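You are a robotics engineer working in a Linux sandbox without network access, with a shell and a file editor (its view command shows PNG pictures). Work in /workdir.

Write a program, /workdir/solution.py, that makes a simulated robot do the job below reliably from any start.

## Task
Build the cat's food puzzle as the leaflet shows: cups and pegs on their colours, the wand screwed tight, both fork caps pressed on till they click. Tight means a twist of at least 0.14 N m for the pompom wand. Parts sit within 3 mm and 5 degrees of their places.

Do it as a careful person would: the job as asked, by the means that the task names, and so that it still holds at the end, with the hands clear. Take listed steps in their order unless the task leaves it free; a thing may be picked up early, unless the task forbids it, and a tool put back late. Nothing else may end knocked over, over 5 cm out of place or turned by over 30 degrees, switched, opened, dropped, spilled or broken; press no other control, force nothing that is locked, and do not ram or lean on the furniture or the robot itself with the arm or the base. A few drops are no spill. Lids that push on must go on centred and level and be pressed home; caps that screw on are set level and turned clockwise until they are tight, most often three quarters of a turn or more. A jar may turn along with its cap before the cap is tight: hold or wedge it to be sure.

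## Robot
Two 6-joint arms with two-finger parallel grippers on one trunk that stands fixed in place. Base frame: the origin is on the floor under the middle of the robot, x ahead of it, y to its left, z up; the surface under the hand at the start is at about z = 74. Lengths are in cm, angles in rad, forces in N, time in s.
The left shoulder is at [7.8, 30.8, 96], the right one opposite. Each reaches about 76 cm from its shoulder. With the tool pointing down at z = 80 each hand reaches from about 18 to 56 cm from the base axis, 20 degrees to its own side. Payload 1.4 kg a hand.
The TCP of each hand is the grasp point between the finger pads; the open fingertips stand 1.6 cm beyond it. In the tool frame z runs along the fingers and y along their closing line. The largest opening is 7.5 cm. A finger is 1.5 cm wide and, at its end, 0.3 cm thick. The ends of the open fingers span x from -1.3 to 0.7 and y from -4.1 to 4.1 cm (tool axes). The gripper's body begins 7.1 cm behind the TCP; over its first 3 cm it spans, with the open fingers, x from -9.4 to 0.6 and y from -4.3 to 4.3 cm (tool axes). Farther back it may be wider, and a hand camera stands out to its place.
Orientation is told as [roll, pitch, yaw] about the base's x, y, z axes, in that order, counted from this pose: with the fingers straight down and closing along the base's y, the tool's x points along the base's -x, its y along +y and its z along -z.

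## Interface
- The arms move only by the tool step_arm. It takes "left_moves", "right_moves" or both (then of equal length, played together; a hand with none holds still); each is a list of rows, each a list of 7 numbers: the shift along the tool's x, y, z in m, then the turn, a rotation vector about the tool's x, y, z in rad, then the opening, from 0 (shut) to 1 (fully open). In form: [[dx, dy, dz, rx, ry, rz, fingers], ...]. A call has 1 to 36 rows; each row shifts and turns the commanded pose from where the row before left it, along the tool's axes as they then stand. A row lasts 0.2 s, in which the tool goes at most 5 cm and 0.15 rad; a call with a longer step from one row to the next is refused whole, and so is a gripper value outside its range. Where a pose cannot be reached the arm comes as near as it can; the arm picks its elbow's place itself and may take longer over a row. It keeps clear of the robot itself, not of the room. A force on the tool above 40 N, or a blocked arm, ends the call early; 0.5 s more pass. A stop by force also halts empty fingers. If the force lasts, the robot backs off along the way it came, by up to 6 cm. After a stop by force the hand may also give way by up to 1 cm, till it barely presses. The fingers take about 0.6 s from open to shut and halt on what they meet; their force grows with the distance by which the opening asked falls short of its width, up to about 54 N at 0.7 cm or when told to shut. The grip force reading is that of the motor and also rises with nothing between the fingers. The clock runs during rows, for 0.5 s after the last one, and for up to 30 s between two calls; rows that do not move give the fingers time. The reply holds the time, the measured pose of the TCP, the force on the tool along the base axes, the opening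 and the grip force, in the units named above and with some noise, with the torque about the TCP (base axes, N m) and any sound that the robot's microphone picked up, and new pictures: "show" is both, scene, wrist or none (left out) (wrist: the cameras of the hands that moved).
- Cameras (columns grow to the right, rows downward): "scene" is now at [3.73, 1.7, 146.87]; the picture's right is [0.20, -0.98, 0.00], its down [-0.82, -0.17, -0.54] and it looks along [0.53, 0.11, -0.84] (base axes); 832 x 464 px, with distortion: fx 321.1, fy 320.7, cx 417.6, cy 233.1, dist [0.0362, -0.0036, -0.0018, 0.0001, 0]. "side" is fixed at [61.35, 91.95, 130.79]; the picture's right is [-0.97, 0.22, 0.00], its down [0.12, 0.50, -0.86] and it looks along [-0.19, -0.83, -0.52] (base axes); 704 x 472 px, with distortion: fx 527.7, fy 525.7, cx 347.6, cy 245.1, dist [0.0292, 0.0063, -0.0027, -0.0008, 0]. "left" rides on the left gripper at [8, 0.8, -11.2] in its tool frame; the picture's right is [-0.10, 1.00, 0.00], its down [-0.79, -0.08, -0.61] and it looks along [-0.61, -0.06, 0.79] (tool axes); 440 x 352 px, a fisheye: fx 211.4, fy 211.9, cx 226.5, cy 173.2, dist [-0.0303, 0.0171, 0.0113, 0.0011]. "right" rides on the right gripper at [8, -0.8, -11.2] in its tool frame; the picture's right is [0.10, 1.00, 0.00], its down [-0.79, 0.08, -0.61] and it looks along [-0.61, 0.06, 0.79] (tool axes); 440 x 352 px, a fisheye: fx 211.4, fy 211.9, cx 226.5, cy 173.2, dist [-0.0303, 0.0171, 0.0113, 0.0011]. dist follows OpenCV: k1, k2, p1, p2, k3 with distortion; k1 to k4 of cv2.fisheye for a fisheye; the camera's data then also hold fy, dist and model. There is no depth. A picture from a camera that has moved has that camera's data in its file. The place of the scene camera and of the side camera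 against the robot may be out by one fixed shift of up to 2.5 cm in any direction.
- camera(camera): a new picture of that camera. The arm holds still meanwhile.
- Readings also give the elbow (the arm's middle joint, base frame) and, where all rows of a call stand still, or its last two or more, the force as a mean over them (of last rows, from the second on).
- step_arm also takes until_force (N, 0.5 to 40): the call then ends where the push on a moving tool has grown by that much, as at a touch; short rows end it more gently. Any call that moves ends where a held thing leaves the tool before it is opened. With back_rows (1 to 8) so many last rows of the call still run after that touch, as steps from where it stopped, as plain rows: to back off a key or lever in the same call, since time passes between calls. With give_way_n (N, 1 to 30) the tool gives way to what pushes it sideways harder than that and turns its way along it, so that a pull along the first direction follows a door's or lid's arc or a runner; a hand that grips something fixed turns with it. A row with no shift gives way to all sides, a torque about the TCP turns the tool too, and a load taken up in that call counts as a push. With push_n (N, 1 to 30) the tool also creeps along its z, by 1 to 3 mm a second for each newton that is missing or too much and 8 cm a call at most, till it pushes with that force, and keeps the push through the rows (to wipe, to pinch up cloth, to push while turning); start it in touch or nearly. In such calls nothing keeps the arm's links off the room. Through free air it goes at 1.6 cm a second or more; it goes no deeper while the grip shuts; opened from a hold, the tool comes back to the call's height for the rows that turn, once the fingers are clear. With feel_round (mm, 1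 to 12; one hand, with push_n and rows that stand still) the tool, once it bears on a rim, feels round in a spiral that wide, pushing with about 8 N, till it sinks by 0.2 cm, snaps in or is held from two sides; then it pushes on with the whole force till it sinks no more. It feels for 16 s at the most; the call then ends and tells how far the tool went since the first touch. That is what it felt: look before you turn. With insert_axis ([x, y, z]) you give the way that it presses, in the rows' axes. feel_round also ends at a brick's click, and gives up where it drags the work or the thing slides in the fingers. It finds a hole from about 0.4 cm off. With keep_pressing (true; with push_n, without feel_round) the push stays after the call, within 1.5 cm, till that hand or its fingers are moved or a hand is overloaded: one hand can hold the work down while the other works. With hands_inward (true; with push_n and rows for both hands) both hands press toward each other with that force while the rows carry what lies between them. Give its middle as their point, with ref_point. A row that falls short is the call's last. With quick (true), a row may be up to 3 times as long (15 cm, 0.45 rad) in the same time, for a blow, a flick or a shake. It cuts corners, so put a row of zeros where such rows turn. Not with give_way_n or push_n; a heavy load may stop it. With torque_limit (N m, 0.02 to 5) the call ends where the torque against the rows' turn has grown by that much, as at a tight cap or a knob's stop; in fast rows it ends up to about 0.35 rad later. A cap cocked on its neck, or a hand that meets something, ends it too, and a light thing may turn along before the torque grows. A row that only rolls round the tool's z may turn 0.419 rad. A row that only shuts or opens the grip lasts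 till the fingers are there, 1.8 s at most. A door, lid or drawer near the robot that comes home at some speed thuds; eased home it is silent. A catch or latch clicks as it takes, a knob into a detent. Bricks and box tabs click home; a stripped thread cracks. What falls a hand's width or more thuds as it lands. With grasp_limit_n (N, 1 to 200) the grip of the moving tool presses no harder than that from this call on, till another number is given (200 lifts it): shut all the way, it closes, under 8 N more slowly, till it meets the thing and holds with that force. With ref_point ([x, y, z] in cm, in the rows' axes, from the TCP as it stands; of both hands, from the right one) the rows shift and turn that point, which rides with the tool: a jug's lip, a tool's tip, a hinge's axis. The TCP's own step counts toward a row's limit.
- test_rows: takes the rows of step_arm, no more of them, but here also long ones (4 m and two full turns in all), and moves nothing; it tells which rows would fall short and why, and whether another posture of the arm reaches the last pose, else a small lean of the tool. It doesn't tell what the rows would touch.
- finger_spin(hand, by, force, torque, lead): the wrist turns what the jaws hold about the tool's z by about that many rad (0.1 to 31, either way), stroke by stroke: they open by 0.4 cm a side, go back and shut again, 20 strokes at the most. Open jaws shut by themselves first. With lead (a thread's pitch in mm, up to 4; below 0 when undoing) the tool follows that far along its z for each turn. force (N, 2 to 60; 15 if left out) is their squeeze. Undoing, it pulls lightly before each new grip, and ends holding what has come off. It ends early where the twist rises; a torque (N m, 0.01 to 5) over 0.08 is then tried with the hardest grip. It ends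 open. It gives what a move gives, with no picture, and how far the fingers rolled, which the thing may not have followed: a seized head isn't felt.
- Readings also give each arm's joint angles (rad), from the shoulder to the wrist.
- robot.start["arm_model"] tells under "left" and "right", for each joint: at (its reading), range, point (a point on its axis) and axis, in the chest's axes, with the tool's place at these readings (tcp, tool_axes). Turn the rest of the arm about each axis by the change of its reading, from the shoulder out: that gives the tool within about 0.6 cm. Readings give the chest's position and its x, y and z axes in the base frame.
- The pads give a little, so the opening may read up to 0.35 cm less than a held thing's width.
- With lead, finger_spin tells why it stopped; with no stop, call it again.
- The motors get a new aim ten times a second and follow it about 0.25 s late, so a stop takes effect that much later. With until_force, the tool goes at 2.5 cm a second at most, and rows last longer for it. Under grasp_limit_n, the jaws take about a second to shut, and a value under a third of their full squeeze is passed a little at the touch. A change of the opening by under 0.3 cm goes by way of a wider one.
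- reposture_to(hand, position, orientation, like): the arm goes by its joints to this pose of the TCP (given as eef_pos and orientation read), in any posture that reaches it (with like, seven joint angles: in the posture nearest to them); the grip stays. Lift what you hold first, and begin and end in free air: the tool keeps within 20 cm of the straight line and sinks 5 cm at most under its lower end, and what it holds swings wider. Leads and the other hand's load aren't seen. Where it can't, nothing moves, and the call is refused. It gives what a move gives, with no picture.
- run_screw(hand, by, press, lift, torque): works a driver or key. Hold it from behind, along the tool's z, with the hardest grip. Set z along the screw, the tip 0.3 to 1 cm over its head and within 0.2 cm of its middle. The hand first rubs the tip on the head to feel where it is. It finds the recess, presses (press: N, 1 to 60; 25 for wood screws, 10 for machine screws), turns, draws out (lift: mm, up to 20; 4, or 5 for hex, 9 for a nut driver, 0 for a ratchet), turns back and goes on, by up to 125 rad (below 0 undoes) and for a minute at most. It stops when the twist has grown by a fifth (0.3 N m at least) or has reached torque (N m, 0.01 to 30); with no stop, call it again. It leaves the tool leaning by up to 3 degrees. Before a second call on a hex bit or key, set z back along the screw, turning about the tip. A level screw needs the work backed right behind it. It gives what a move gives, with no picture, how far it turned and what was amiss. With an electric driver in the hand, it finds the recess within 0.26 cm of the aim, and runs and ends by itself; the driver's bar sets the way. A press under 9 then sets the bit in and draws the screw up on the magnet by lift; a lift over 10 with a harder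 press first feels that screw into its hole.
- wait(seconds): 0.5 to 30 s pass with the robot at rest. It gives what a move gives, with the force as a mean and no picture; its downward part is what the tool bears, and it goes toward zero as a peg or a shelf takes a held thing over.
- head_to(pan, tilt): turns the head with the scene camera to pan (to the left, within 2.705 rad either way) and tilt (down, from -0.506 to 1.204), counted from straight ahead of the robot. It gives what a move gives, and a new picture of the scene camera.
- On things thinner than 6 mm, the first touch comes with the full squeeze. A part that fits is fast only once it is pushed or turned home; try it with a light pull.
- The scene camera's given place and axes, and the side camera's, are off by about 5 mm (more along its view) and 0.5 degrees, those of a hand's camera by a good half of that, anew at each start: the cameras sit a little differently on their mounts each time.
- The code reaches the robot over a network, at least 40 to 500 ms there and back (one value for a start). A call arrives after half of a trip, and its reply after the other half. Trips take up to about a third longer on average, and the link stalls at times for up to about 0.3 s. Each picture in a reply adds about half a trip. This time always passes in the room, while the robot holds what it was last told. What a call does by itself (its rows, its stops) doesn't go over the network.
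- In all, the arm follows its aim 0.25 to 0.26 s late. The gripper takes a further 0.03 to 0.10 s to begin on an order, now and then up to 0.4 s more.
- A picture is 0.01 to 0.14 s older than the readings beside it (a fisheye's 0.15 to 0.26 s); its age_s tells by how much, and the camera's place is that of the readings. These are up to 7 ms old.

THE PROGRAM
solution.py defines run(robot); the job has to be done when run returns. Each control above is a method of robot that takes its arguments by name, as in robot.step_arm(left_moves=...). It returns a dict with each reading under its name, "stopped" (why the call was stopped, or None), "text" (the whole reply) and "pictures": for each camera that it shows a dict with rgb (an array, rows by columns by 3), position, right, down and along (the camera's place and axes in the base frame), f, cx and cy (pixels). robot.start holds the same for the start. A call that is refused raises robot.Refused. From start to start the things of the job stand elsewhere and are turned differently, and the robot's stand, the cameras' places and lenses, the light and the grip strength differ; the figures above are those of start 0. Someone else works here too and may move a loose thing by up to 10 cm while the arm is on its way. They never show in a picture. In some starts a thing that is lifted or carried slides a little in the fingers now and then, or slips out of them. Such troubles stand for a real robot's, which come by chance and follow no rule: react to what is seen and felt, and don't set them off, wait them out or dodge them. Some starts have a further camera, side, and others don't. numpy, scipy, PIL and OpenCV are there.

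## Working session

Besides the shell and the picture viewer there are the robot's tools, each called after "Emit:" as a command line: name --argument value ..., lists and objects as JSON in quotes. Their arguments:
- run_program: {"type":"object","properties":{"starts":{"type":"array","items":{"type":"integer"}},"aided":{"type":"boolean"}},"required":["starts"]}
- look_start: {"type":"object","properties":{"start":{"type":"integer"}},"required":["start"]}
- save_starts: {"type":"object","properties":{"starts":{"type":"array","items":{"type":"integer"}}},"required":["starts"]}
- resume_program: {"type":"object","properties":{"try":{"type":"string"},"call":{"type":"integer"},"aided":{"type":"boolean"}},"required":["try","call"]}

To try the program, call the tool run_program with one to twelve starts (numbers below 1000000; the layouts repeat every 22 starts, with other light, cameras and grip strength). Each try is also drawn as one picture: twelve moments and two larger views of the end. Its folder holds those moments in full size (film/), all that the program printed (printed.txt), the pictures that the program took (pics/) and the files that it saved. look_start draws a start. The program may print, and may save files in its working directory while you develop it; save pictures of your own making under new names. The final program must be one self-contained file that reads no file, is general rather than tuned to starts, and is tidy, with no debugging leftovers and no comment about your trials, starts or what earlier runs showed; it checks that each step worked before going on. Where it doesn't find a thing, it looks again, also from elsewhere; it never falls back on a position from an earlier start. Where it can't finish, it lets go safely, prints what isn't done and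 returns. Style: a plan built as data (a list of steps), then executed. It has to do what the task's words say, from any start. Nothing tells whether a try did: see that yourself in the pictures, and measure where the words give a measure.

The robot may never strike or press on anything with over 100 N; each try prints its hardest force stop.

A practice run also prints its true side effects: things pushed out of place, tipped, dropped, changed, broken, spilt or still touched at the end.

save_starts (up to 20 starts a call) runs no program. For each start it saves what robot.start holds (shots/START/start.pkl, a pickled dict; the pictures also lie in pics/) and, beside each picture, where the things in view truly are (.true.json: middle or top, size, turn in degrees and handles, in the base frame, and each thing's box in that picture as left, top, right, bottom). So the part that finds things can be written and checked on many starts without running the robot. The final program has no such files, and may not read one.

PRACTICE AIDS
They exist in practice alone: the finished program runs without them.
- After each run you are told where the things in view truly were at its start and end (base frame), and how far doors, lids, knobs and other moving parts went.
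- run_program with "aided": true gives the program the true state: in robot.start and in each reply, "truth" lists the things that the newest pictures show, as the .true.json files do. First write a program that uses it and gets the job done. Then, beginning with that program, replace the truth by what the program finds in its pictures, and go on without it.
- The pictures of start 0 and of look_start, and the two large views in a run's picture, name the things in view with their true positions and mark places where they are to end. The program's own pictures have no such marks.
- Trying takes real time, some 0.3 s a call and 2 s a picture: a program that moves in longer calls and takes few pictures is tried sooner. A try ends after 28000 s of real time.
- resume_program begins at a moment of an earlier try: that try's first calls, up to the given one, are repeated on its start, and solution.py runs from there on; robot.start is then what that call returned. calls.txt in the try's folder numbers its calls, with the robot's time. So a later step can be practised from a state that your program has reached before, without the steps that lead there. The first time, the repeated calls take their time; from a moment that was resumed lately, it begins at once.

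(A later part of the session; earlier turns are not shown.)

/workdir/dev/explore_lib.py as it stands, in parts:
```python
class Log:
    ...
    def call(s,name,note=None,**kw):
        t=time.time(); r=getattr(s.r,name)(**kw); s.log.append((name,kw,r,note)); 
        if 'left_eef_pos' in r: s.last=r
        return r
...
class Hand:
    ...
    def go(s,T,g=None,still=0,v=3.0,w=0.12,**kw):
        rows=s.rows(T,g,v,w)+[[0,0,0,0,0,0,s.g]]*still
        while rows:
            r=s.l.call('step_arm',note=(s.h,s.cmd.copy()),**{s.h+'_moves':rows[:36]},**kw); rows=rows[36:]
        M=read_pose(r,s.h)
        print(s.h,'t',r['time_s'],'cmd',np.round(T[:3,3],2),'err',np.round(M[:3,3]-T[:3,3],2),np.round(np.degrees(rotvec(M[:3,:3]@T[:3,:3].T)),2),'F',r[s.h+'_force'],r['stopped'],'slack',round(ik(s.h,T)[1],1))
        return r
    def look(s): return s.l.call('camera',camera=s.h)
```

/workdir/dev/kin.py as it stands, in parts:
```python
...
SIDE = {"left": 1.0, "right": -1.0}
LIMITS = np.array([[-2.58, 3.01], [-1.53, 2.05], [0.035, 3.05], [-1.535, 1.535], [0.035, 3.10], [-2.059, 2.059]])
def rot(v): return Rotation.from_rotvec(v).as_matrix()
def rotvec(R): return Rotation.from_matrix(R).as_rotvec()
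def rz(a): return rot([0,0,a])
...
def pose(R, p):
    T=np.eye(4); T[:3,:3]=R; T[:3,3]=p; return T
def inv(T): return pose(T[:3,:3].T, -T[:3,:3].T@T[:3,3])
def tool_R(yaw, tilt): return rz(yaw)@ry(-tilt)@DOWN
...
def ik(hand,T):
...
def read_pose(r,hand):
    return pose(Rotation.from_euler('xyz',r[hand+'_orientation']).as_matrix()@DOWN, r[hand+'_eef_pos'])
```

View /workdir/v/a.png

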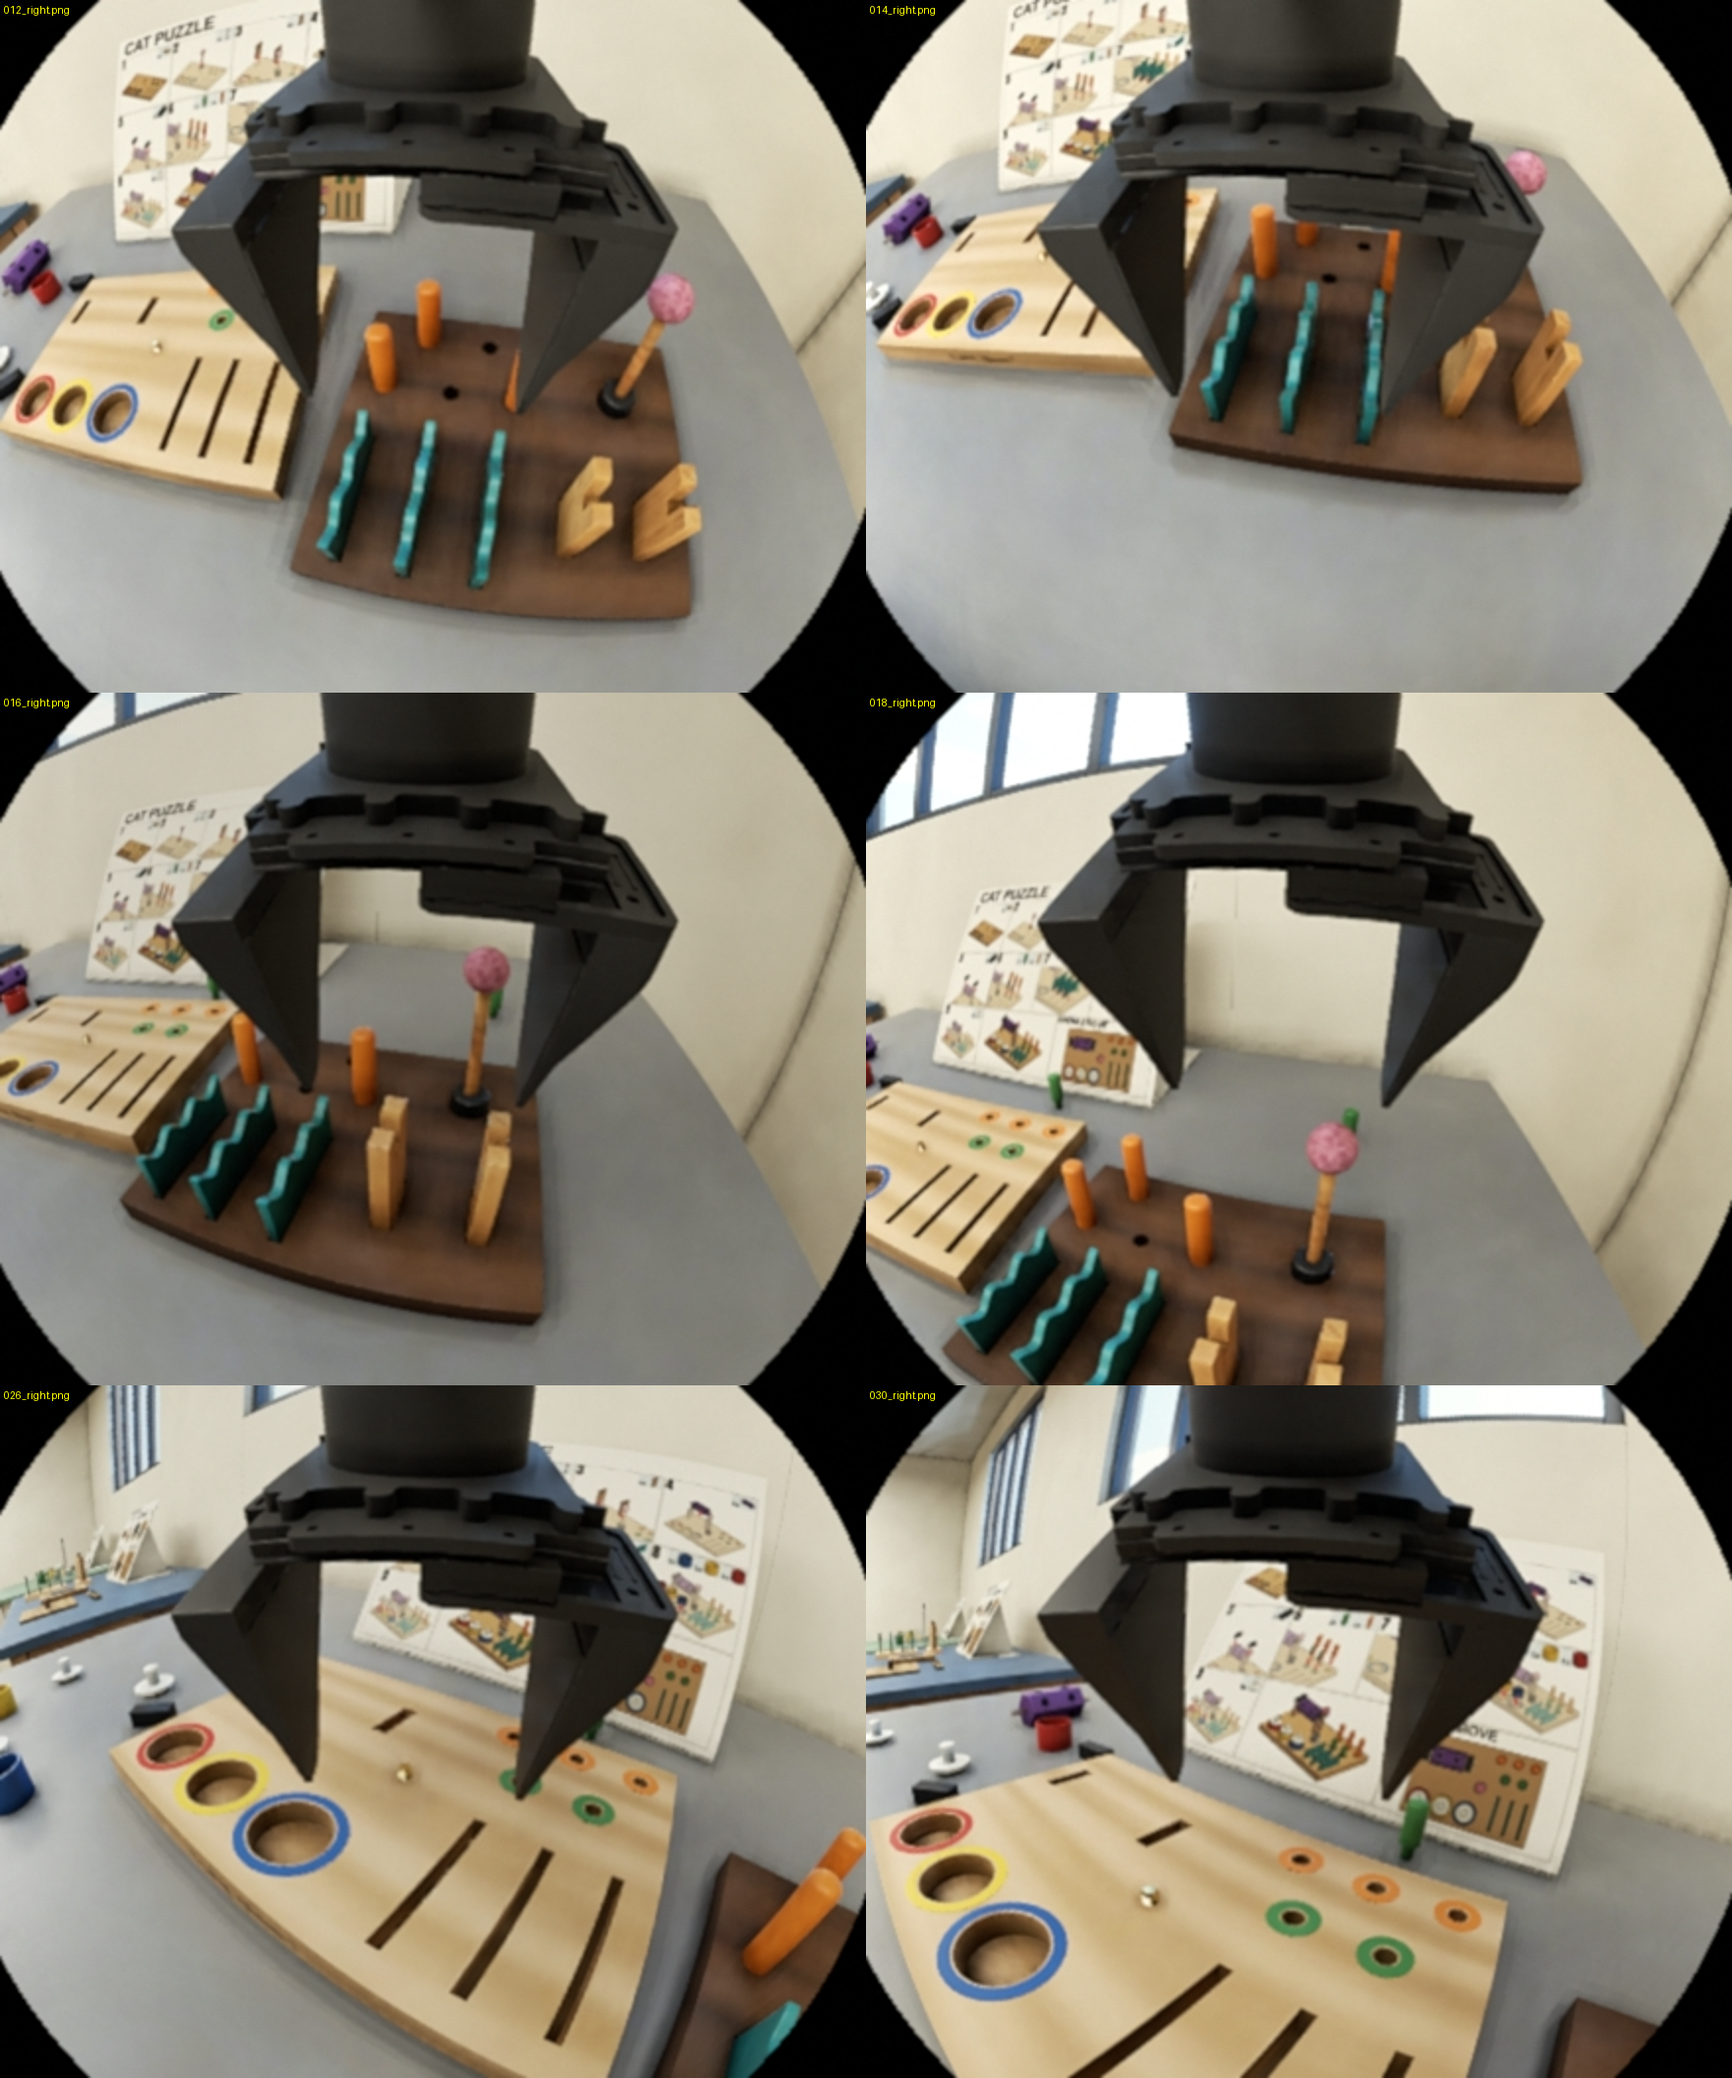

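View /workdir/v/b.png

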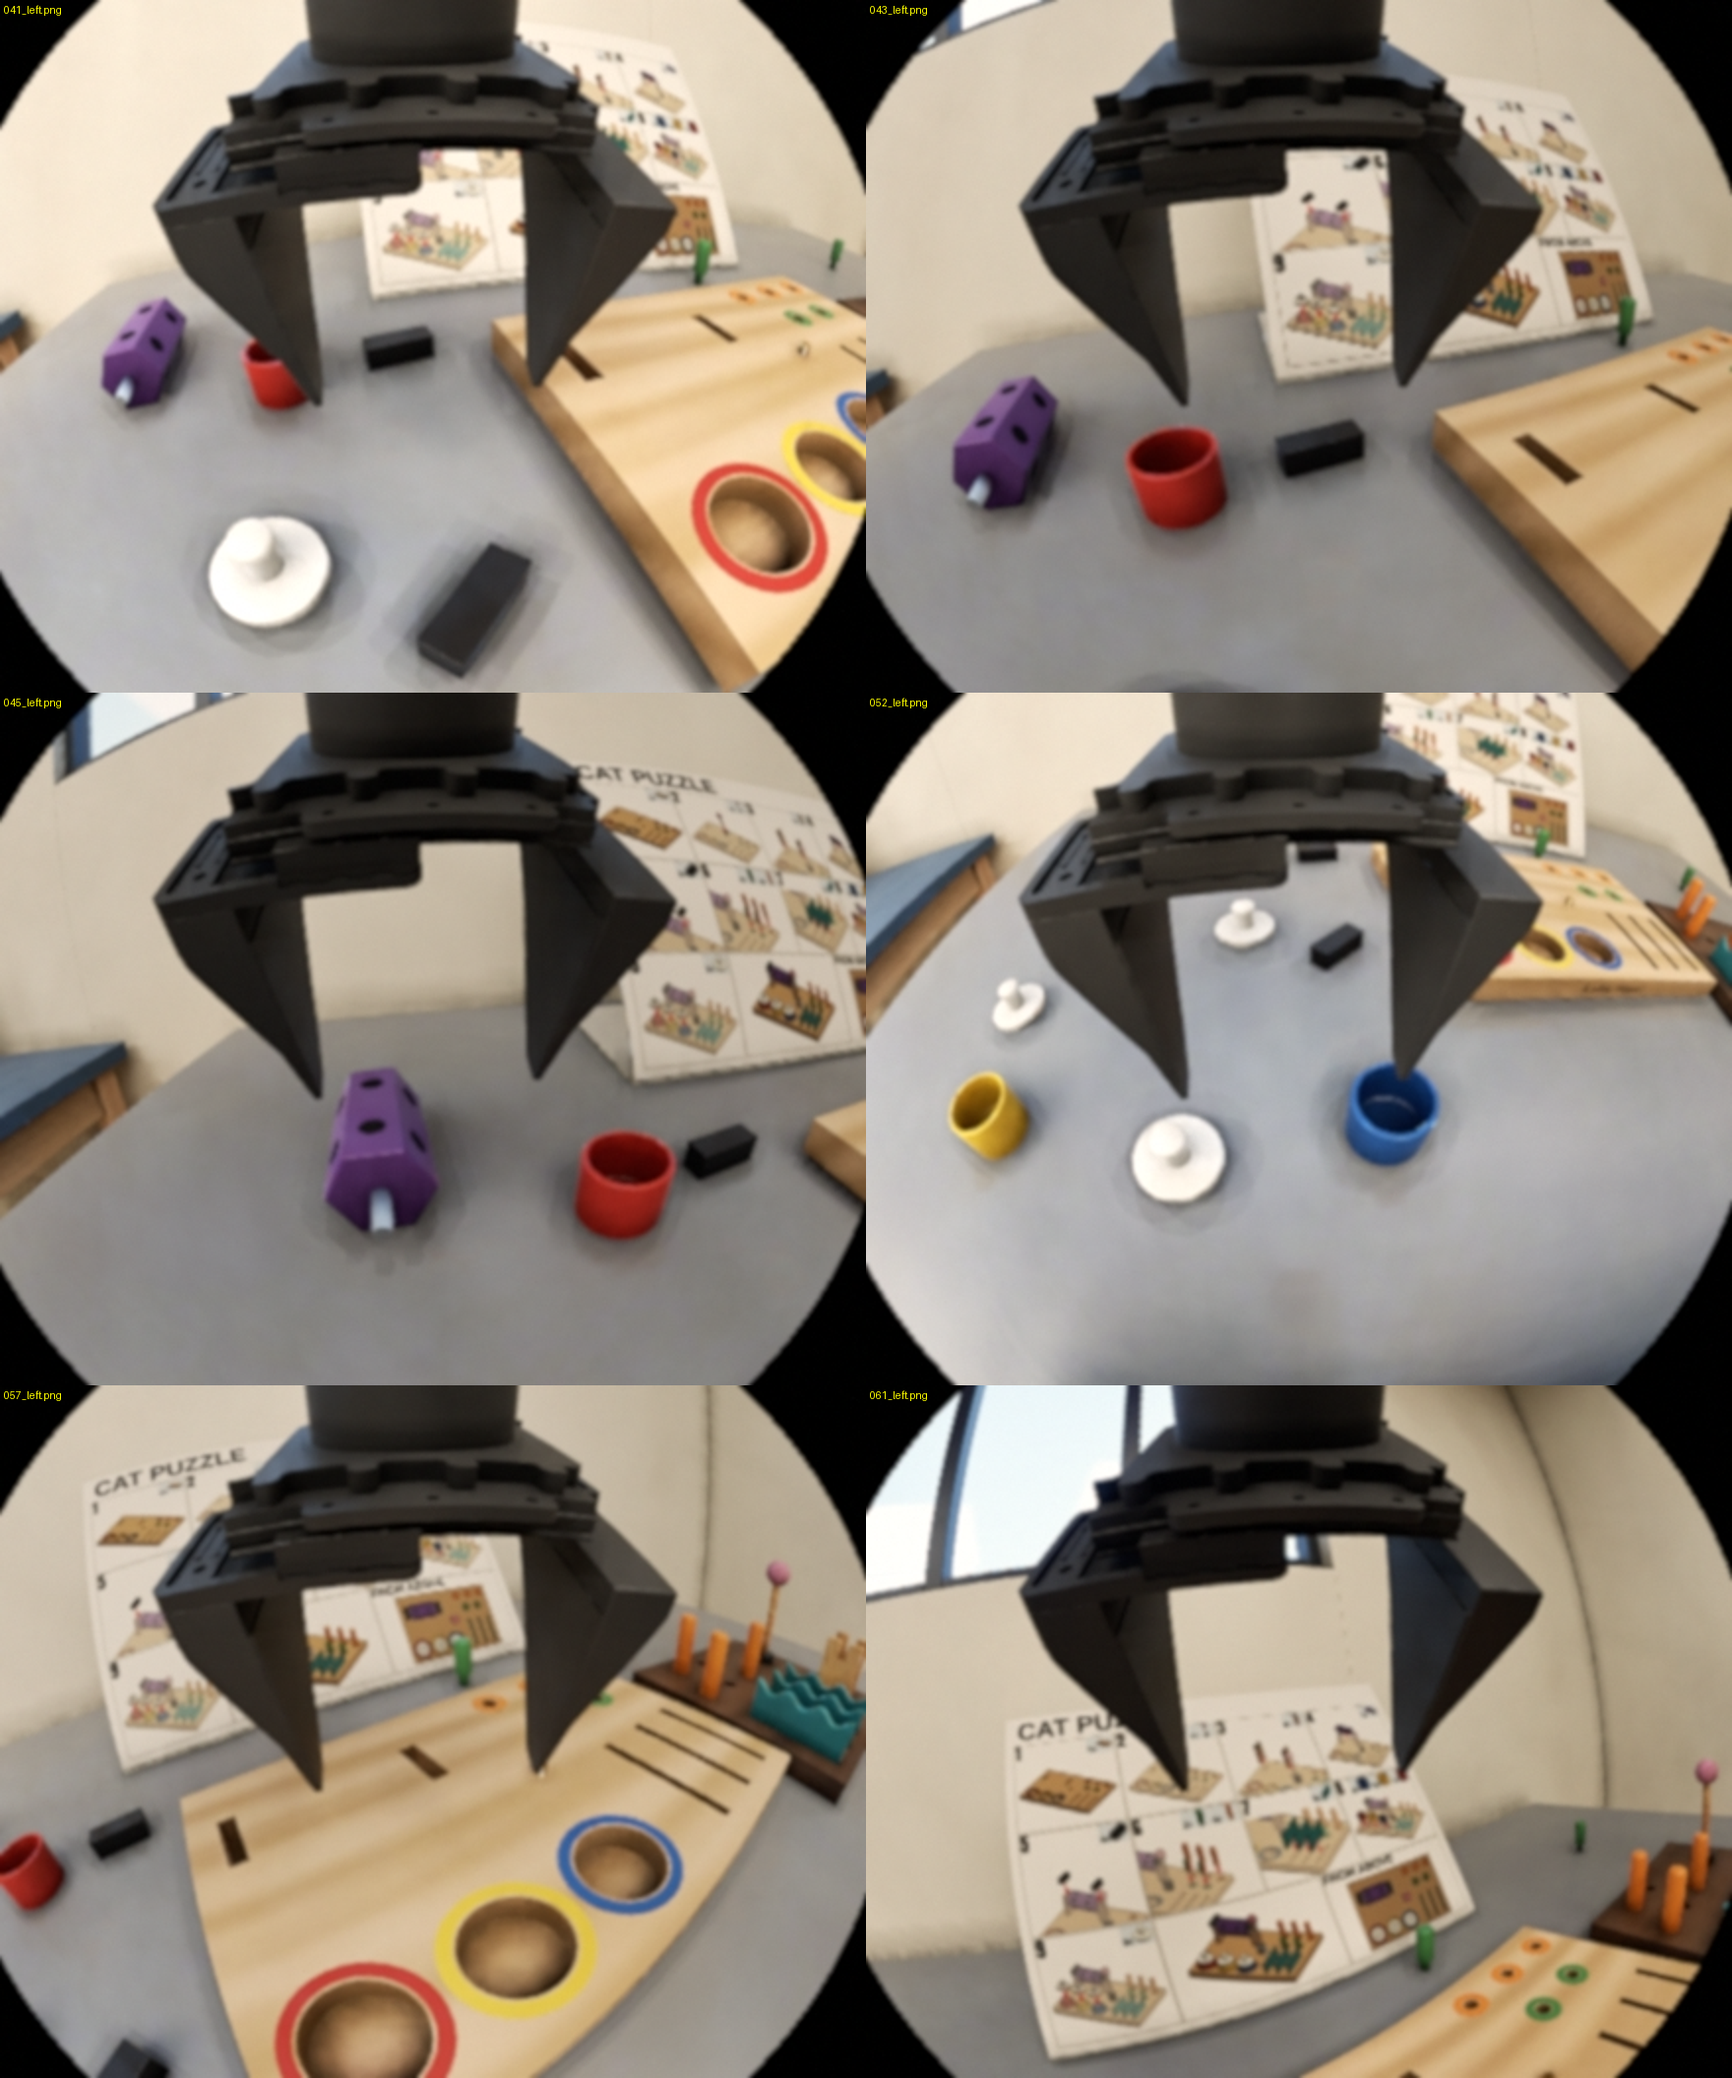

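```bash
cd /workdir; cat > dev/cam.py <<'E'
class View:
    def __init__(s,pic):
        s.rgb=np.asarray(pic['rgb']); s.img=s.rgb.astype(np.float32)
        R=np.array([pic['right'],pic['down'],pic['along']],float).T
        U,_,V=np.linalg.svd(R); s.T=pose(U@V,pic['position']); s.T0=s.T.copy()
        s.f=np.array([pic['f'],pic['fy']]); s.c=np.array([pic['cx'],pic['cy']]); s.k=np.array(pic['dist'],float); s.fish=pic['model']=='fisheye'
    def pix(s,Q):
        k=s.k
        if s.fish:
            r=np.hypot(Q[...,0],Q[...,1])+1e-9; t=np.arctan2(r,Q[...,2]); t2=t*t
            d=t*(1+t2*(k[0]+t2*(k[1]+t2*(k[2]+t2*k[3]))))/r
            return Q[...,:2]*d[...,None]*s.f+s.c
        x,y=Q[...,0]/Q[...,2],Q[...,1]/Q[...,2]; r2=x*x+y*y; d=1+r2*(k[0]+r2*(k[1]+r2*k[4]))
        return np.stack([x*d+2*k[2]*x*y+k[3]*(r2+2*x*x),y*d+k[2]*(r2+2*y*y)+2*k[3]*x*y],-1)*s.f+s.c
    def project(s,P,T=None):
        T=s.T if T is None else T
        return s.pix((np.asarray(P,float)-T[:3,3])@T[:3,:3])
    def rays(s,uv):
        uv=np.asarray(uv,float); K=np.array([[s.f[0],0,s.c[0]],[0,s.f[1],s.c[1]],[0,0,1]])
        if s.fish:
            m=(uv-s.c)/s.f; d=np.linalg.norm(m,axis=-1)+1e-9; t=d.copy(); k=s.k
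            for _ in range(8): t2=t*t; t=d/(1+t2*(k[0]+t2*(k[1]+t2*(k[2]+t2*k[3]))))
            return np.concatenate([m*(np.sin(t)/d)[...,None],np.cos(t)[...,None]],-1)
        m=cv2.undistortPoints(uv.reshape(-1,1,2),K,s.k).reshape(uv.shape)
        q=np.concatenate([m,np.ones(m.shape[:-1]+(1,))],-1); return q/np.linalg.norm(q,axis=-1,keepdims=True)
    def sample(s,uv,img=None):
        img=s.img if img is None else img
        sh=uv.shape[:-1]; m=uv.reshape(-1,sh[-1],2).astype(np.float32)
        return cv2.remap(img,m,None,cv2.INTER_CUBIC).reshape(sh+img.shape[2:])
def ortho(v,F,ur,vr,ppc,z=0):
    U,V=np.meshgrid(np.arange(ur[0],ur[1],1/ppc),np.arange(vr[1],vr[0],-1/ppc))
    P=np.stack([U,V,U*0+z],-1)@F[:3,:3].T+F[:3,3]
    return np.clip(v.sample(v.project(P)),0,255).astype(np.uint8)
def grid(im,ur,vr,ppc,step=2):
    im=im.copy()
    for u in range(math.ceil(ur[0]),int(ur[1])+1):
        for v in range(math.ceil(vr[0]),int(vr[1])+1):
            x,y=int(round((u-ur[0])*ppc)),int(round((vr[1]-v)*ppc))
            cv2.circle(im,(x,y),2 if u%step==0 and v%step==0 else 1,(255,0,255),-1)
            if v==math.ceil(vr[0])+1 and u%step==0: cv2.putText(im,str(u),(x-8,y-5),0,0.45,(255,0,255),1)
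            if u==math.ceil(ur[0])+1 and v%step==0: cv2.putText(im,str(v),(x+3,y+4),0,0.45,(255,0,255),1)
    return im
def save(im,f): cv2.imwrite(f,im[...,::-1])
E
cat > dev/base.py <<'E'
for _f in ('kin','cam'): exec(open(f'/workdir/dev/{_f}.py').read())
np.set_printoptions(precision=3,suppress=True,linewidth=160)
D=math.radians
E
python3 -c "
exec(open('dev/base.py').read())
d=pickle.load(open('runs/003_start0/log.pkl','rb'))
v=View([x for x in d if x[0]=='camera'][0][2]['pictures']['scene'])
F=pose(rz(D(-84)),[52.2,6,76])
a=grid(ortho(v,F,(-19,19),(-14,14),25),(-19,19),(-14,14),25)
F=pose(rz(D(-92)),[48,-25,76])
b=grid(ortho(v,F,(-17,17),(-14,14),25),(-17,17),(-14,14),25)
save(np.hstack([a,b]),'v/a.png')
"
```

```text
(no output)
```

View /workdir/v/a.png

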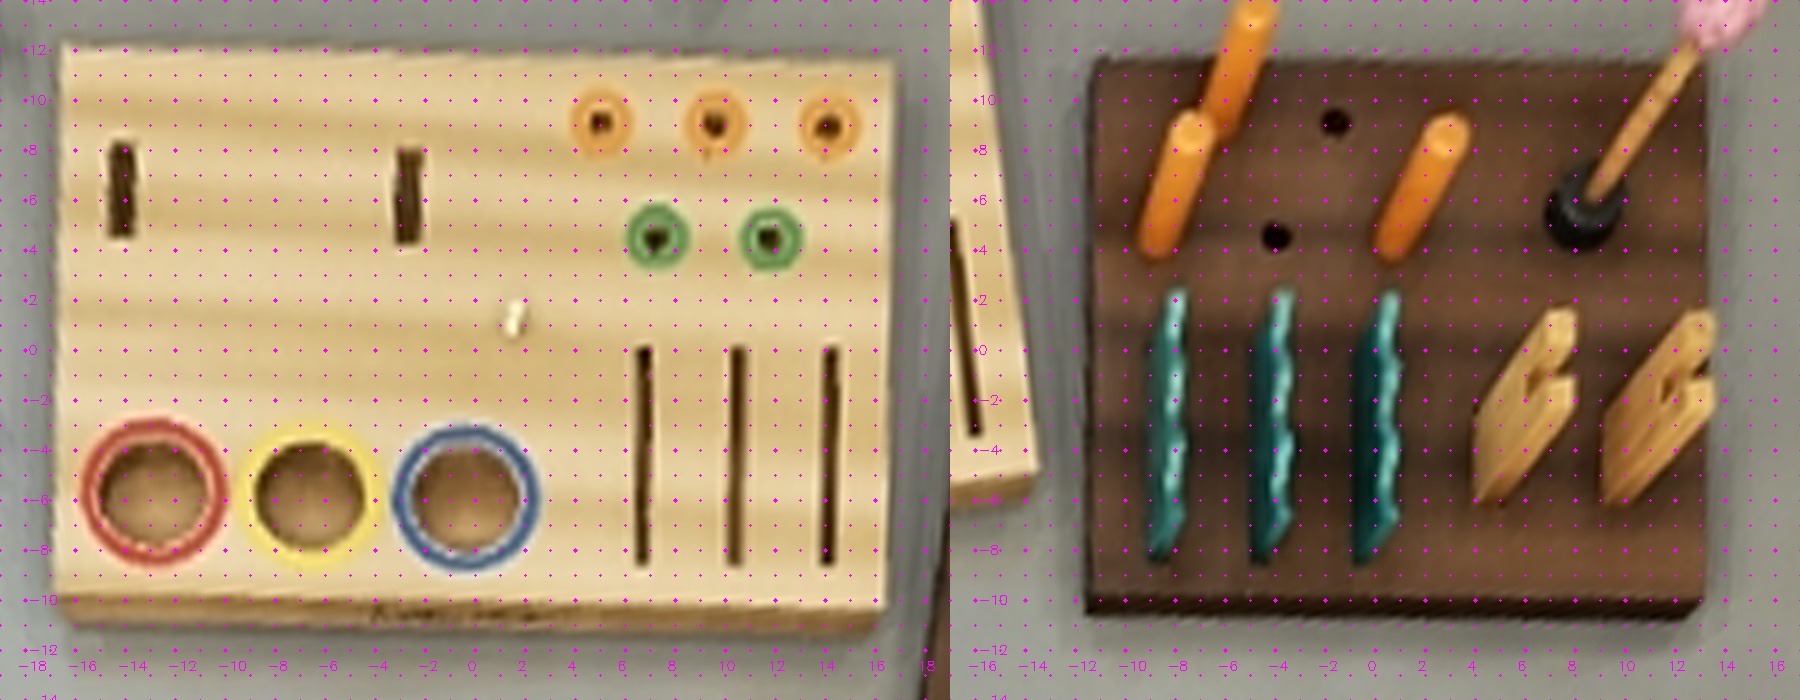

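```bash
cd /workdir; cat > dev/boardfit.py <<'E'
from scipy.optimize import least_squares
from scipy.ndimage import gaussian_filter1d
WOOD=np.array([225,195,140.]); 
COL=dict(red=(215,70,55),yellow=(228,205,75),blue=(65,115,170),orange=(228,150,70),green=(85,145,75),hole=(85,55,25),well=(140,105,60),table=(150,150,152))
B0=dict(cu0=-12.2,cu1=-6.2,cu2=-0.2,cv=-6.6,cr=2.15,cR=2.85,cRi=2.3,fu0=-13.6,fu1=-2.6,fv=5.0,fw=0.55,fl=1.85,ou0=4.8,ou1=9.2,ou2=13.6,ov=7.8,gu0=7.0,gu1=11.4,gv=3.4,pr=0.5,pR=1.2,su0=6.6,su1=10.2,su2=13.8,sv=-4.95,sw=0.35,sl=4.25)
def circle(u,v,r,n):
    a=np.arange(n)*2*np.pi/n; d=np.c_[np.cos(a),np.sin(a),0*a]; return d*r+[u,v,0],d
def rect(u,v,w,l,nu,nv):
    P=[];N=[]
    for s in (-1,1):
        for t in (np.arange(nv)+.5)/nv*2-1: P.append([u+s*w,v+t*l*0.95,0]); N.append([s,0,0])
        for t in (np.arange(nu)+.5)/nu*2-1: P.append([u+t*w*(0.95 if nu>3 else 0.5),v+s*l,0]); N.append([0,s,0])
    return np.array(P,float),np.array(N,float)
def board_edges(b):
    E=[]
    def add(pn,cin,cout=None):
        e=np.log(np.array(COL[cin])+8.)-np.log((WOOD if cout is None else np.array(COL[cout]))+8.)
        E.append((pn[0],pn[1],np.tile(e,(len(pn[0]),1))))
    for i,c in enumerate(('red','yellow','blue')):
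        add(circle(b[f'cu{i}'],b['cv'],b['cR'],36),c)
    for i in range(2): add(rect(b[f'fu{i}'],b['fv'],b['fw'],b['fl'],2,8),'hole')
    for i in range(3): add(rect(b[f'su{i}'],b['sv'],b['sw'],b['sl'],1,14),'hole')
    for k,c,n in (('o','orange',3),('g','green',2)):
        for i in range(n):
            add(circle(b[f'{k}u{i}'],b[k+'v'],b['pR'],16),c); add(circle(b[f'{k}u{i}'],b[k+'v'],b['pr'],10),'hole')
    P,N=rect(0,0,16,10.5,40,26); E.append((P,N,np.tile(np.log(WOOD+8)-np.log(np.array(COL['table'])+8.),(len(P),1))))
    return [np.concatenate(x) for x in zip(*E)]
def grip_mask(v):
    g=cv2.GaussianBlur(v.img,(0,0),1); m=((g.max(2)<95)&(g.max(2)-g.min(2)<28)).astype(np.uint8)
    m=cv2.morphologyEx(m,cv2.MORPH_OPEN,np.ones((5,5)))
    return cv2.dilate(m,np.ones((9,9)))
def seek(v,P,N,E,reach,mask):
    uv=v.project(P); view=P-v.T[:3,3]
    t=v.project(P+0.05*np.cross([0,0,1],N))-uv; n=np.c_[t[:,1],-t[:,0]]; n/=np.linalg.norm(n,axis=1,keepdims=True)
    n*=np.sign(np.sum(n*(v.project(P+0.05*N)-uv),1))[:,None]
    h,w=mask.shape; ok=(uv[:,0]>4)&(uv[:,0]<w-5)&(uv[:,1]>4)&(uv[:,1]<h-5)&((view@v.T[:3,2])>1)
    ok[ok]=mask[uv[ok,1].astype(int),uv[ok,0].astype(int)]==0
    s=np.arange(-reach-2,reach+2.01,0.5); tt=np.c_[-n[:,1],n[:,0]]
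    prof=sum(v.sample(uv[:,None]+s[None,:,None]*n[:,None]+k*tt[:,None]) for k in (-.8,0,.8))/3
    prof=np.clip(prof,0,255)
    lg=np.log(prof+8); step=lg[:,:-6]-lg[:,6:]; s2=s[3:-3]
    en=E/np.linalg.norm(E,axis=1,keepdims=True); dot=np.einsum('nsc,nc->ns',step,en); cos=dot/(np.linalg.norm(step,axis=2)+0.03)
    sc=np.minimum(dot/np.linalg.norm(E,axis=1,keepdims=True),1.2)*np.clip(cos,0,1)**3*np.exp(-0.5*(s2/(reach*0.9))**2)
    j=sc.argmax(1); i=np.arange(len(P)); best=sc[i,j]
    d=prof[i,j]-prof[i,j+6]; g=-gaussian_filter1d(np.einsum('nsc,nc->ns',prof,d),1.2,axis=1,order=1)
    idx=np.clip(j[:,None]+3+np.arange(-3,4),1,len(s)-2); k=idx[i,g[i[:,None],idx].argmax(1)]
    a,b,c=g[i,k-1],g[i,k],g[i,k+1]; off=s[k]+0.5*np.clip(0.5*(a-c)/(a-2*b+c-1e-9),-1,1)
    ok&=(best>0.2)&(b>=a)&(b>=c)
    return ok,uv+off[:,None]*n,n,best
def delta(T,x): return pose(rot(x[:3])@T[:3,:3],T[:3,3]+x[3:])
def xf(T,P): return P@T[:3,:3].T+T[:3,3]
def fit_cam(v,F,b,verbose=False,coarse=True):
    P,N,E=board_edges(b); P=xf(F,P); N=N@F[:3,:3].T; mask=grip_mask(v) if v.fish else np.zeros(v.img.shape[:2],np.uint8)
    def facing(): 
        outer=np.arange(len(P))>=len(P)-132
        return ~(outer&(np.sum(N*(v.T[:3,3]-P),1)>-1))
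    if coarse:
        best=(-1,None); T0=v.T.copy(); lg=np.log(cv2.GaussianBlur(v.img,(0,0),1.5)+8); en=E/np.linalg.norm(E,axis=1,keepdims=True)**2
        for a in np.arange(-8,8.1,1):
          for c in np.arange(-8,8.1,1):
           for e in (-3,0,3):
            T=T0@pose(rot(np.radians([a,c,e])),[0,0,0]); q=v.sample(np.stack([v.project(P-0.3*N,T),v.project(P+0.3*N,T)]),lg)
            st=q[0]-q[1]; dot=np.sum(st*en,1); cos=dot*np.linalg.norm(E,axis=1)/(np.linalg.norm(st,axis=1)+0.03)
            s=np.sum(np.clip(dot,0,0.6)*np.clip(cos,0,1)**3)
            if s>best[0]: best=(s,T)
        v.T=best[1]
    for reach in (8,6,4,3,2.5,2.5):
        ok,q,n,w=seek(v,P,N,E,reach,mask); ok&=facing()
        if ok.sum()<40: return None
        T0=v.T.copy()
        f=lambda x: np.r_[np.sum((v.project(P[ok],delta(T0,x))-q[ok])*n[ok],1),x[:3]*10,x[3:]*0.5]
        r=least_squares(f,np.zeros(6),loss='cauchy',f_scale=max(0.3,reach/8)); v.T=delta(T0,r.x)
    res=r.fun[:-6]
    return dict(ok=ok,q=q,n=n,rms=1.48*np.median(abs(res)),cnt=(abs(res)<0.7).sum())
def draw(v,pts,scale=3,cols=((255,0,255),(0,255,0),(0,255,255),(255,255,0))):
    im=cv2.resize(v.rgb,None,fx=scale,fy=scale,interpolation=cv2.INTER_CUBIC)
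    for q,c in zip(pts,cols):
        for p in q:
            if np.all(np.abs(p)<3000): cv2.circle(im,(int(round(((p[0]+.5)*scale-.5)*8)),int(round(((p[1]+.5)*scale-.5)*8))),8,c,-1,cv2.LINE_AA,3)
    return im[::-1,::-1].copy() if v.fish else im
def views(run,cams=('left','right')):
    out=[];last=None
    for i,(name,kw,r,note) in enumerate(pickle.load(open(f'/workdir/runs/{run}/log.pkl','rb'))):
        if 'left_eef_pos' in r: last=r
        for c,p in (r.get('pictures') or {}).items():
            if c in cams:
                v=View(p); v.name=c; v.i=i; v.read=last; v.truth=r.get('truth'); out.append(v)
    return out
E
sed -i "s/('kin','cam')/('kin','cam','boardfit')/" dev/base.py
python3 -c "
exec(open('dev/base.py').read())
F=pose(rz(D(-84)),[52.2,6,76])
V=views('003_start0'); ims=[]
for v in V:
    t=time.time(); r=fit_cam(v,F,B0)
    if r is None: print(v.name,v.i,None); continue
    Tt=read_pose(v.read,v.name); dT=v.T@inv(v.T0)
    print(v.name,v.i,r['cnt'],round(r['rms'],2),'drot',np.degrees(rotvec(dT[:3,:3])),'dcam',v.T[:3,3]-v.T0[:3,3],'dtcp',xf(dT,Tt[:3,3])-Tt[:3,3],round(time.time()-t,1))
    if r['cnt']>200 and len(ims)<2 and v.i>20: ims.append(draw(v,[v.project(xf(F,board_edges(B0)[0])),r['q'][r['ok']]],2))
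save(np.hstack(ims),'v/a.png')
"
```

```text
right 0 28 1.48 drot [ -5.357 -20.631  11.748] dcam [-4.315  5.821 -0.562] dtcp [-1.109  6.919  2.829] 1.1
left 0 165 0.34 drot [ 3.369 -1.884 -1.766] dcam [-1.553  0.563  0.164] dtcp [-1.202  0.962  0.409] 0.9
right 8 298 0.38 drot [ 1.829 -2.347  3.785] dcam [-0.522 -0.887 -0.783] dtcp [-0.159  0.003 -0.407] 1.0
right 10 236 0.29 drot [ 1.662 -2.054  4.005] dcam [-0.398 -1.079 -0.487] dtcp [-0.092 -0.193 -0.16 ] 1.0
right 12 171 0.25 drot [ 1.721 -2.044  3.703] dcam [-0.437 -1.086 -0.591] dtcp [-0.125 -0.232 -0.264] 0.9
right 14 292 0.24 drot [-0.033 -2.663  3.892] dcam [-0.535 -0.914 -0.64 ] dtcp [-0.255 -0.141 -0.109] 0.9
right 16 271 0.29 drot [-0.85  -2.757  3.836] dcam [-0.765 -0.946 -0.511] dtcp [-0.587 -0.18   0.079] 0.9
right 18 336 0.42 drot [ 0.475 -2.286  4.147] dcam [-0.149 -0.891 -0.633] dtcp [-0.215 -0.08  -0.178] 1.0
right 20 350 0.44 drot [ 0.647 -1.827  4.3  ] dcam [ 0.139 -0.891 -0.638] dtcp [-0.124 -0.114 -0.269] 1.0
right 22 307 0.43 drot [ 0.584 -1.797  4.34 ] dcam [ 0.163 -0.949 -0.577] dtcp [-0.108 -0.174 -0.22 ] 1.0
right 24 329 0.43 drot [-0.242 -2.054  4.026] dcam [ 0.149 -1.129 -0.532] dtcp [-0.167 -0.435 -0.197] 1.0
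right 26 333 0.4 drot [-0.533 -2.646  3.698] dcam [ 0.149 -1.036 -0.462] dtcp [-0.135 -0.382 -0.035] 0.9
right 28 170 0.44 drot [-1.471 -2.642  3.311] dcam [-0.346 -0.954 -0.535] dtcp [-0.587 -0.298 -0.119] 0.9
left 31 318 0.4 drot [ 2.458 -2.251 -2.43 ] dcam [-0.705  0.392 -0.673] dtcp [-0.3    0.518 -0.379] 0.9
left 33 249 0.36 drot [ 2.283 -2.329 -2.325] dcam [-0.696  0.557 -0.859] dtcp [-0.277  0.665 -0.555] 0.9
left 35 203 0.42 drot [ 2.362 -2.372 -1.746] dcam [-0.517  0.321 -0.821] dtcp [-0.229  0.287 -0.386] 0.9
left 37 101 0.3 drot [ 2.5   -2.035 -0.996] dcam [-0.603  0.415 -0.634] dtcp [-0.418  0.438 -0.218] 0.9
left 39 None
left 41 44 0.1 drot [-0.986  0.238 -5.609] dcam [-0.537  1.57  -0.207] dtcp [-0.53   0.452 -0.256] 0.9
left 43 189 0.21 drot [ 2.372 -1.98  -2.199] dcam [-0.983  0.621 -0.943] dtcp [-0.575  0.762 -0.629] 0.9
left 45 41 1.05 drot [ 1.304 -5.213 10.468] dcam [ 2.328 -3.943 -6.643] dtcp [ 3.034 -2.179 -5.852] 1.0
left 47 279 0.36 drot [ 1.578 -3.157 -1.618] dcam [-0.494 -0.046 -1.093] dtcp [-0.091 -0.045 -0.701] 1.0
left 49 282 0.42 drot [ 1.705 -3.098 -1.424] dcam [-0.271  0.062 -0.957] dtcp [ 0.028  0.03  -0.529] 0.9
left 51 268 0.5 drot [ 2.184 -2.814 -0.943] dcam [-0.159  0.034 -0.715] dtcp [-0.026  0.006 -0.324] 1.0
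left 53 172 0.34 drot [ 2.918 -3.425  0.414] dcam [-0.908 -0.084 -0.128] dtcp [-0.819  0.05   0.353] 0.9
```

View /workdir/v/a.png

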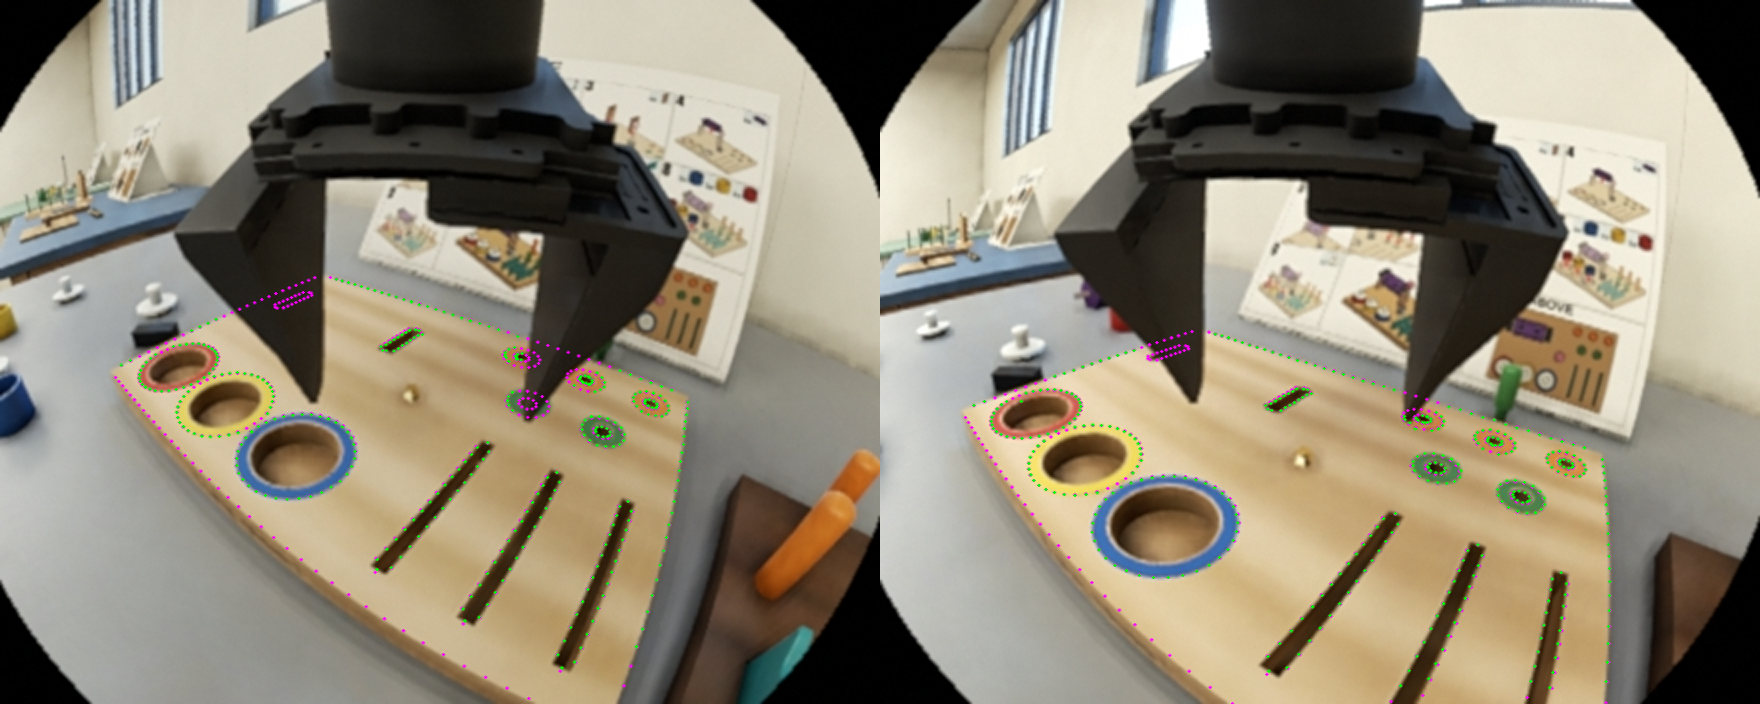

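```bash
cd /workdir; cat > dev/ba.py <<'E'
exec(open('dev/base.py').read())
F=pose(rz(D(-84)),[52.2,6,76])
V=[]
for v in views('003_start0'):
    r=fit_cam(v,F,B0)
    if r and r['cnt']>160: v.r=r; V.append(v)
keys=[k for k in B0 if k not in('cr','cRi')]; b=dict(B0)
for it in range(3):
    T0=[v.T.copy() for v in V]
    def f(x):
        bb={**b,**dict(zip(keys,x[:len(keys)]))}; P=xf(F,board_edges(bb)[0]); out=[]
        for i,v in enumerate(V):
            r=v.r; ok=r['ok']; out.append(np.sum((v.project(P[ok],delta(T0[i],x[len(keys)+6*i:][:6]))-r['q'][ok])*r['n'][ok],1))
        return np.concatenate(out)
    s=least_squares(f,np.r_[[b[k] for k in keys],np.zeros(6*len(V))],loss='cauchy',f_scale=0.3,max_nfev=15)
    b.update(zip(keys,s.x))
    for i,v in enumerate(V): v.T=delta(T0[i],s.x[len(keys)+6*i:][:6]); v.r=fit_cam(v,F,b,coarse=False)
    print({k:round(float(x),3) for k,x in b.items()},[round(float(v.r['rms']),2) for v in V])
pickle.dump((b,V),open('dev/ba0.pkl','wb'))
E
python3 dev/ba.py
```

```text
{'cu0': -12.167, 'cu1': -6.159, 'cu2': -0.174, 'cv': -6.618, 'cr': 2.15, 'cR': 2.815, 'cRi': 2.3, 'fu0': -13.577, 'fu1': -2.562, 'fv': 4.968, 'fw': 0.479, 'fl': 1.793, 'ou0': 4.828, 'ou1': 9.214, 'ou2': 13.597, 'ov': 7.956, 'gu0': 7.02, 'gu1': 11.403, 'gv': 3.564, 'pr': 0.439, 'pR': 1.208, 'su0': 6.614, 'su1': 10.201, 'su2': 13.787, 'sv': -4.825, 'sw': 0.307, 'sl': 4.205} [0.33, 0.19, 0.24, 0.19, 0.23, 0.16, 0.19, 0.13, 0.15, 0.16, 0.15, 0.14, 0.28, 0.28, 0.26, 0.21, 0.21, 0.19, 0.2, 0.19]
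{'cu0': -12.167, 'cu1': -6.157, 'cu2': -0.174, 'cv': -6.619, 'cr': 2.15, 'cR': 2.816, 'cRi': 2.3, 'fu0': -13.576, 'fu1': -2.562, 'fv': 4.968, 'fw': 0.478, 'fl': 1.792, 'ou0': 4.828, 'ou1': 9.214, 'ou2': 13.596, 'ov': 7.957, 'gu0': 7.018, 'gu1': 11.402, 'gv': 3.565, 'pr': 0.439, 'pR': 1.209, 'su0': 6.612, 'su1': 10.2, 'su2': 13.786, 'sv': -4.825, 'sw': 0.307, 'sl': 4.206} [0.34, 0.19, 0.24, 0.19, 0.24, 0.16, 0.2, 0.13, 0.14, 0.16, 0.15, 0.14, 0.28, 0.28, 0.25, 0.21, 0.2, 0.19, 0.2, 0.19]
{'cu0': -12.167, 'cu1': -6.157, 'cu2': -0.174, 'cv': -6.619, 'cr': 2.15, 'cR': 2.816, 'cRi': 2.3, 'fu0': -13.576, 'fu1': -2.562, 'fv': 4.967, 'fw': 0.478, 'fl': 1.792, 'ou0': 4.829, 'ou1': 9.214, 'ou2': 13.596, 'ov': 7.957, 'gu0': 7.018, 'gu1': 11.402, 'gv': 3.565, 'pr': 0.439, 'pR': 1.209, 'su0': 6.613, 'su1': 10.201, 'su2': 13.786, 'sv': -4.825, 'sw': 0.307, 'sl': 4.206} [0.34, 0.19, 0.24, 0.19, 0.24, 0.16, 0.2, 0.13, 0.15, 0.16, 0.15, 0.14, 0.28, 0.28, 0.26, 0.22, 0.2, 0.19, 0.21, 0.19]
```

```bash
cd /workdir; cat >> dev/boardfit.py <<'E'
B1=dict(cu0=-12.2,cu1=-6.2,cu2=-0.2,cv=-6.6,cr=2.15,cR=2.8,cRi=2.3,fu0=-13.6,fu1=-2.6,fv=5.0,fw=0.5,fl=1.8,ou0=4.8,ou1=9.2,ou2=13.6,ov=8.0,gu0=7.0,gu1=11.4,gv=3.6,pr=0.45,pR=1.2,su0=6.6,su1=10.2,su2=13.8,sv=-4.8,sw=0.31,sl=4.21)
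E
cat > dev/e2.py <<'E'
def run(robot):
    L=Log(robot); l=Hand(L,'left'); r=Hand(L,'right')
    rng=np.random.default_rng(1)
    try:
        D=math.radians
        l.go(pose(tool_R(D(45),0),[22,50,99])); r.go(pose(tool_R(D(-45),0),[22,-50,99]))
        x=L.call('camera',camera='scene')
        b=[t for t in x['truth'] if t['name']=='puzzle board'][0]['centre']
        for h in (l,r):
            s=SIDE[h.h]; n=0
            h.go(pose(tool_R(D(0),0),[35,20*s,97]))
            while n<22:
                p=np.array([b[0]+rng.uniform(-18,6),b[1]+s*rng.uniform(-4,12),rng.uniform(83,92)])
                az=math.atan2(p[1]-30*s,p[0]-6); T=pose(tool_R(az+rng.uniform(-1.4,1.4),D(rng.uniform(-10,35))),p)
                q,sl=ik(h.h,T)
                if sl<1.5 or np.any(q<LIMITS[:,0]+.1) or np.any(q>LIMITS[:,1]-.1): continue
                cam=T@[8,0,-11.2,1]
                if cam[1]<b[1]-14 and cam[2]<95 or cam[0]>64: continue
                h.go(T,still=1); h.look(); n+=1
                if n%6==0:
                    for d in ([0.3,0,0],[-0.6,0,0],[0.3,0.3,0],[0,-0.6,0]):
                        h.go(pose(h.cmd[:3,:3],h.cmd[:3,3]+d),still=1); h.look()
            h.go(pose(tool_R(D(0),0),[35,20*s,99]))
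            h.go(pose(tool_R(D(45*s),0),[22,50*s,99]))
    finally: L.save()
E
cat dev/kin.py dev/explore_lib.py dev/e2.py > solution.py
```

```text
(no output)
```

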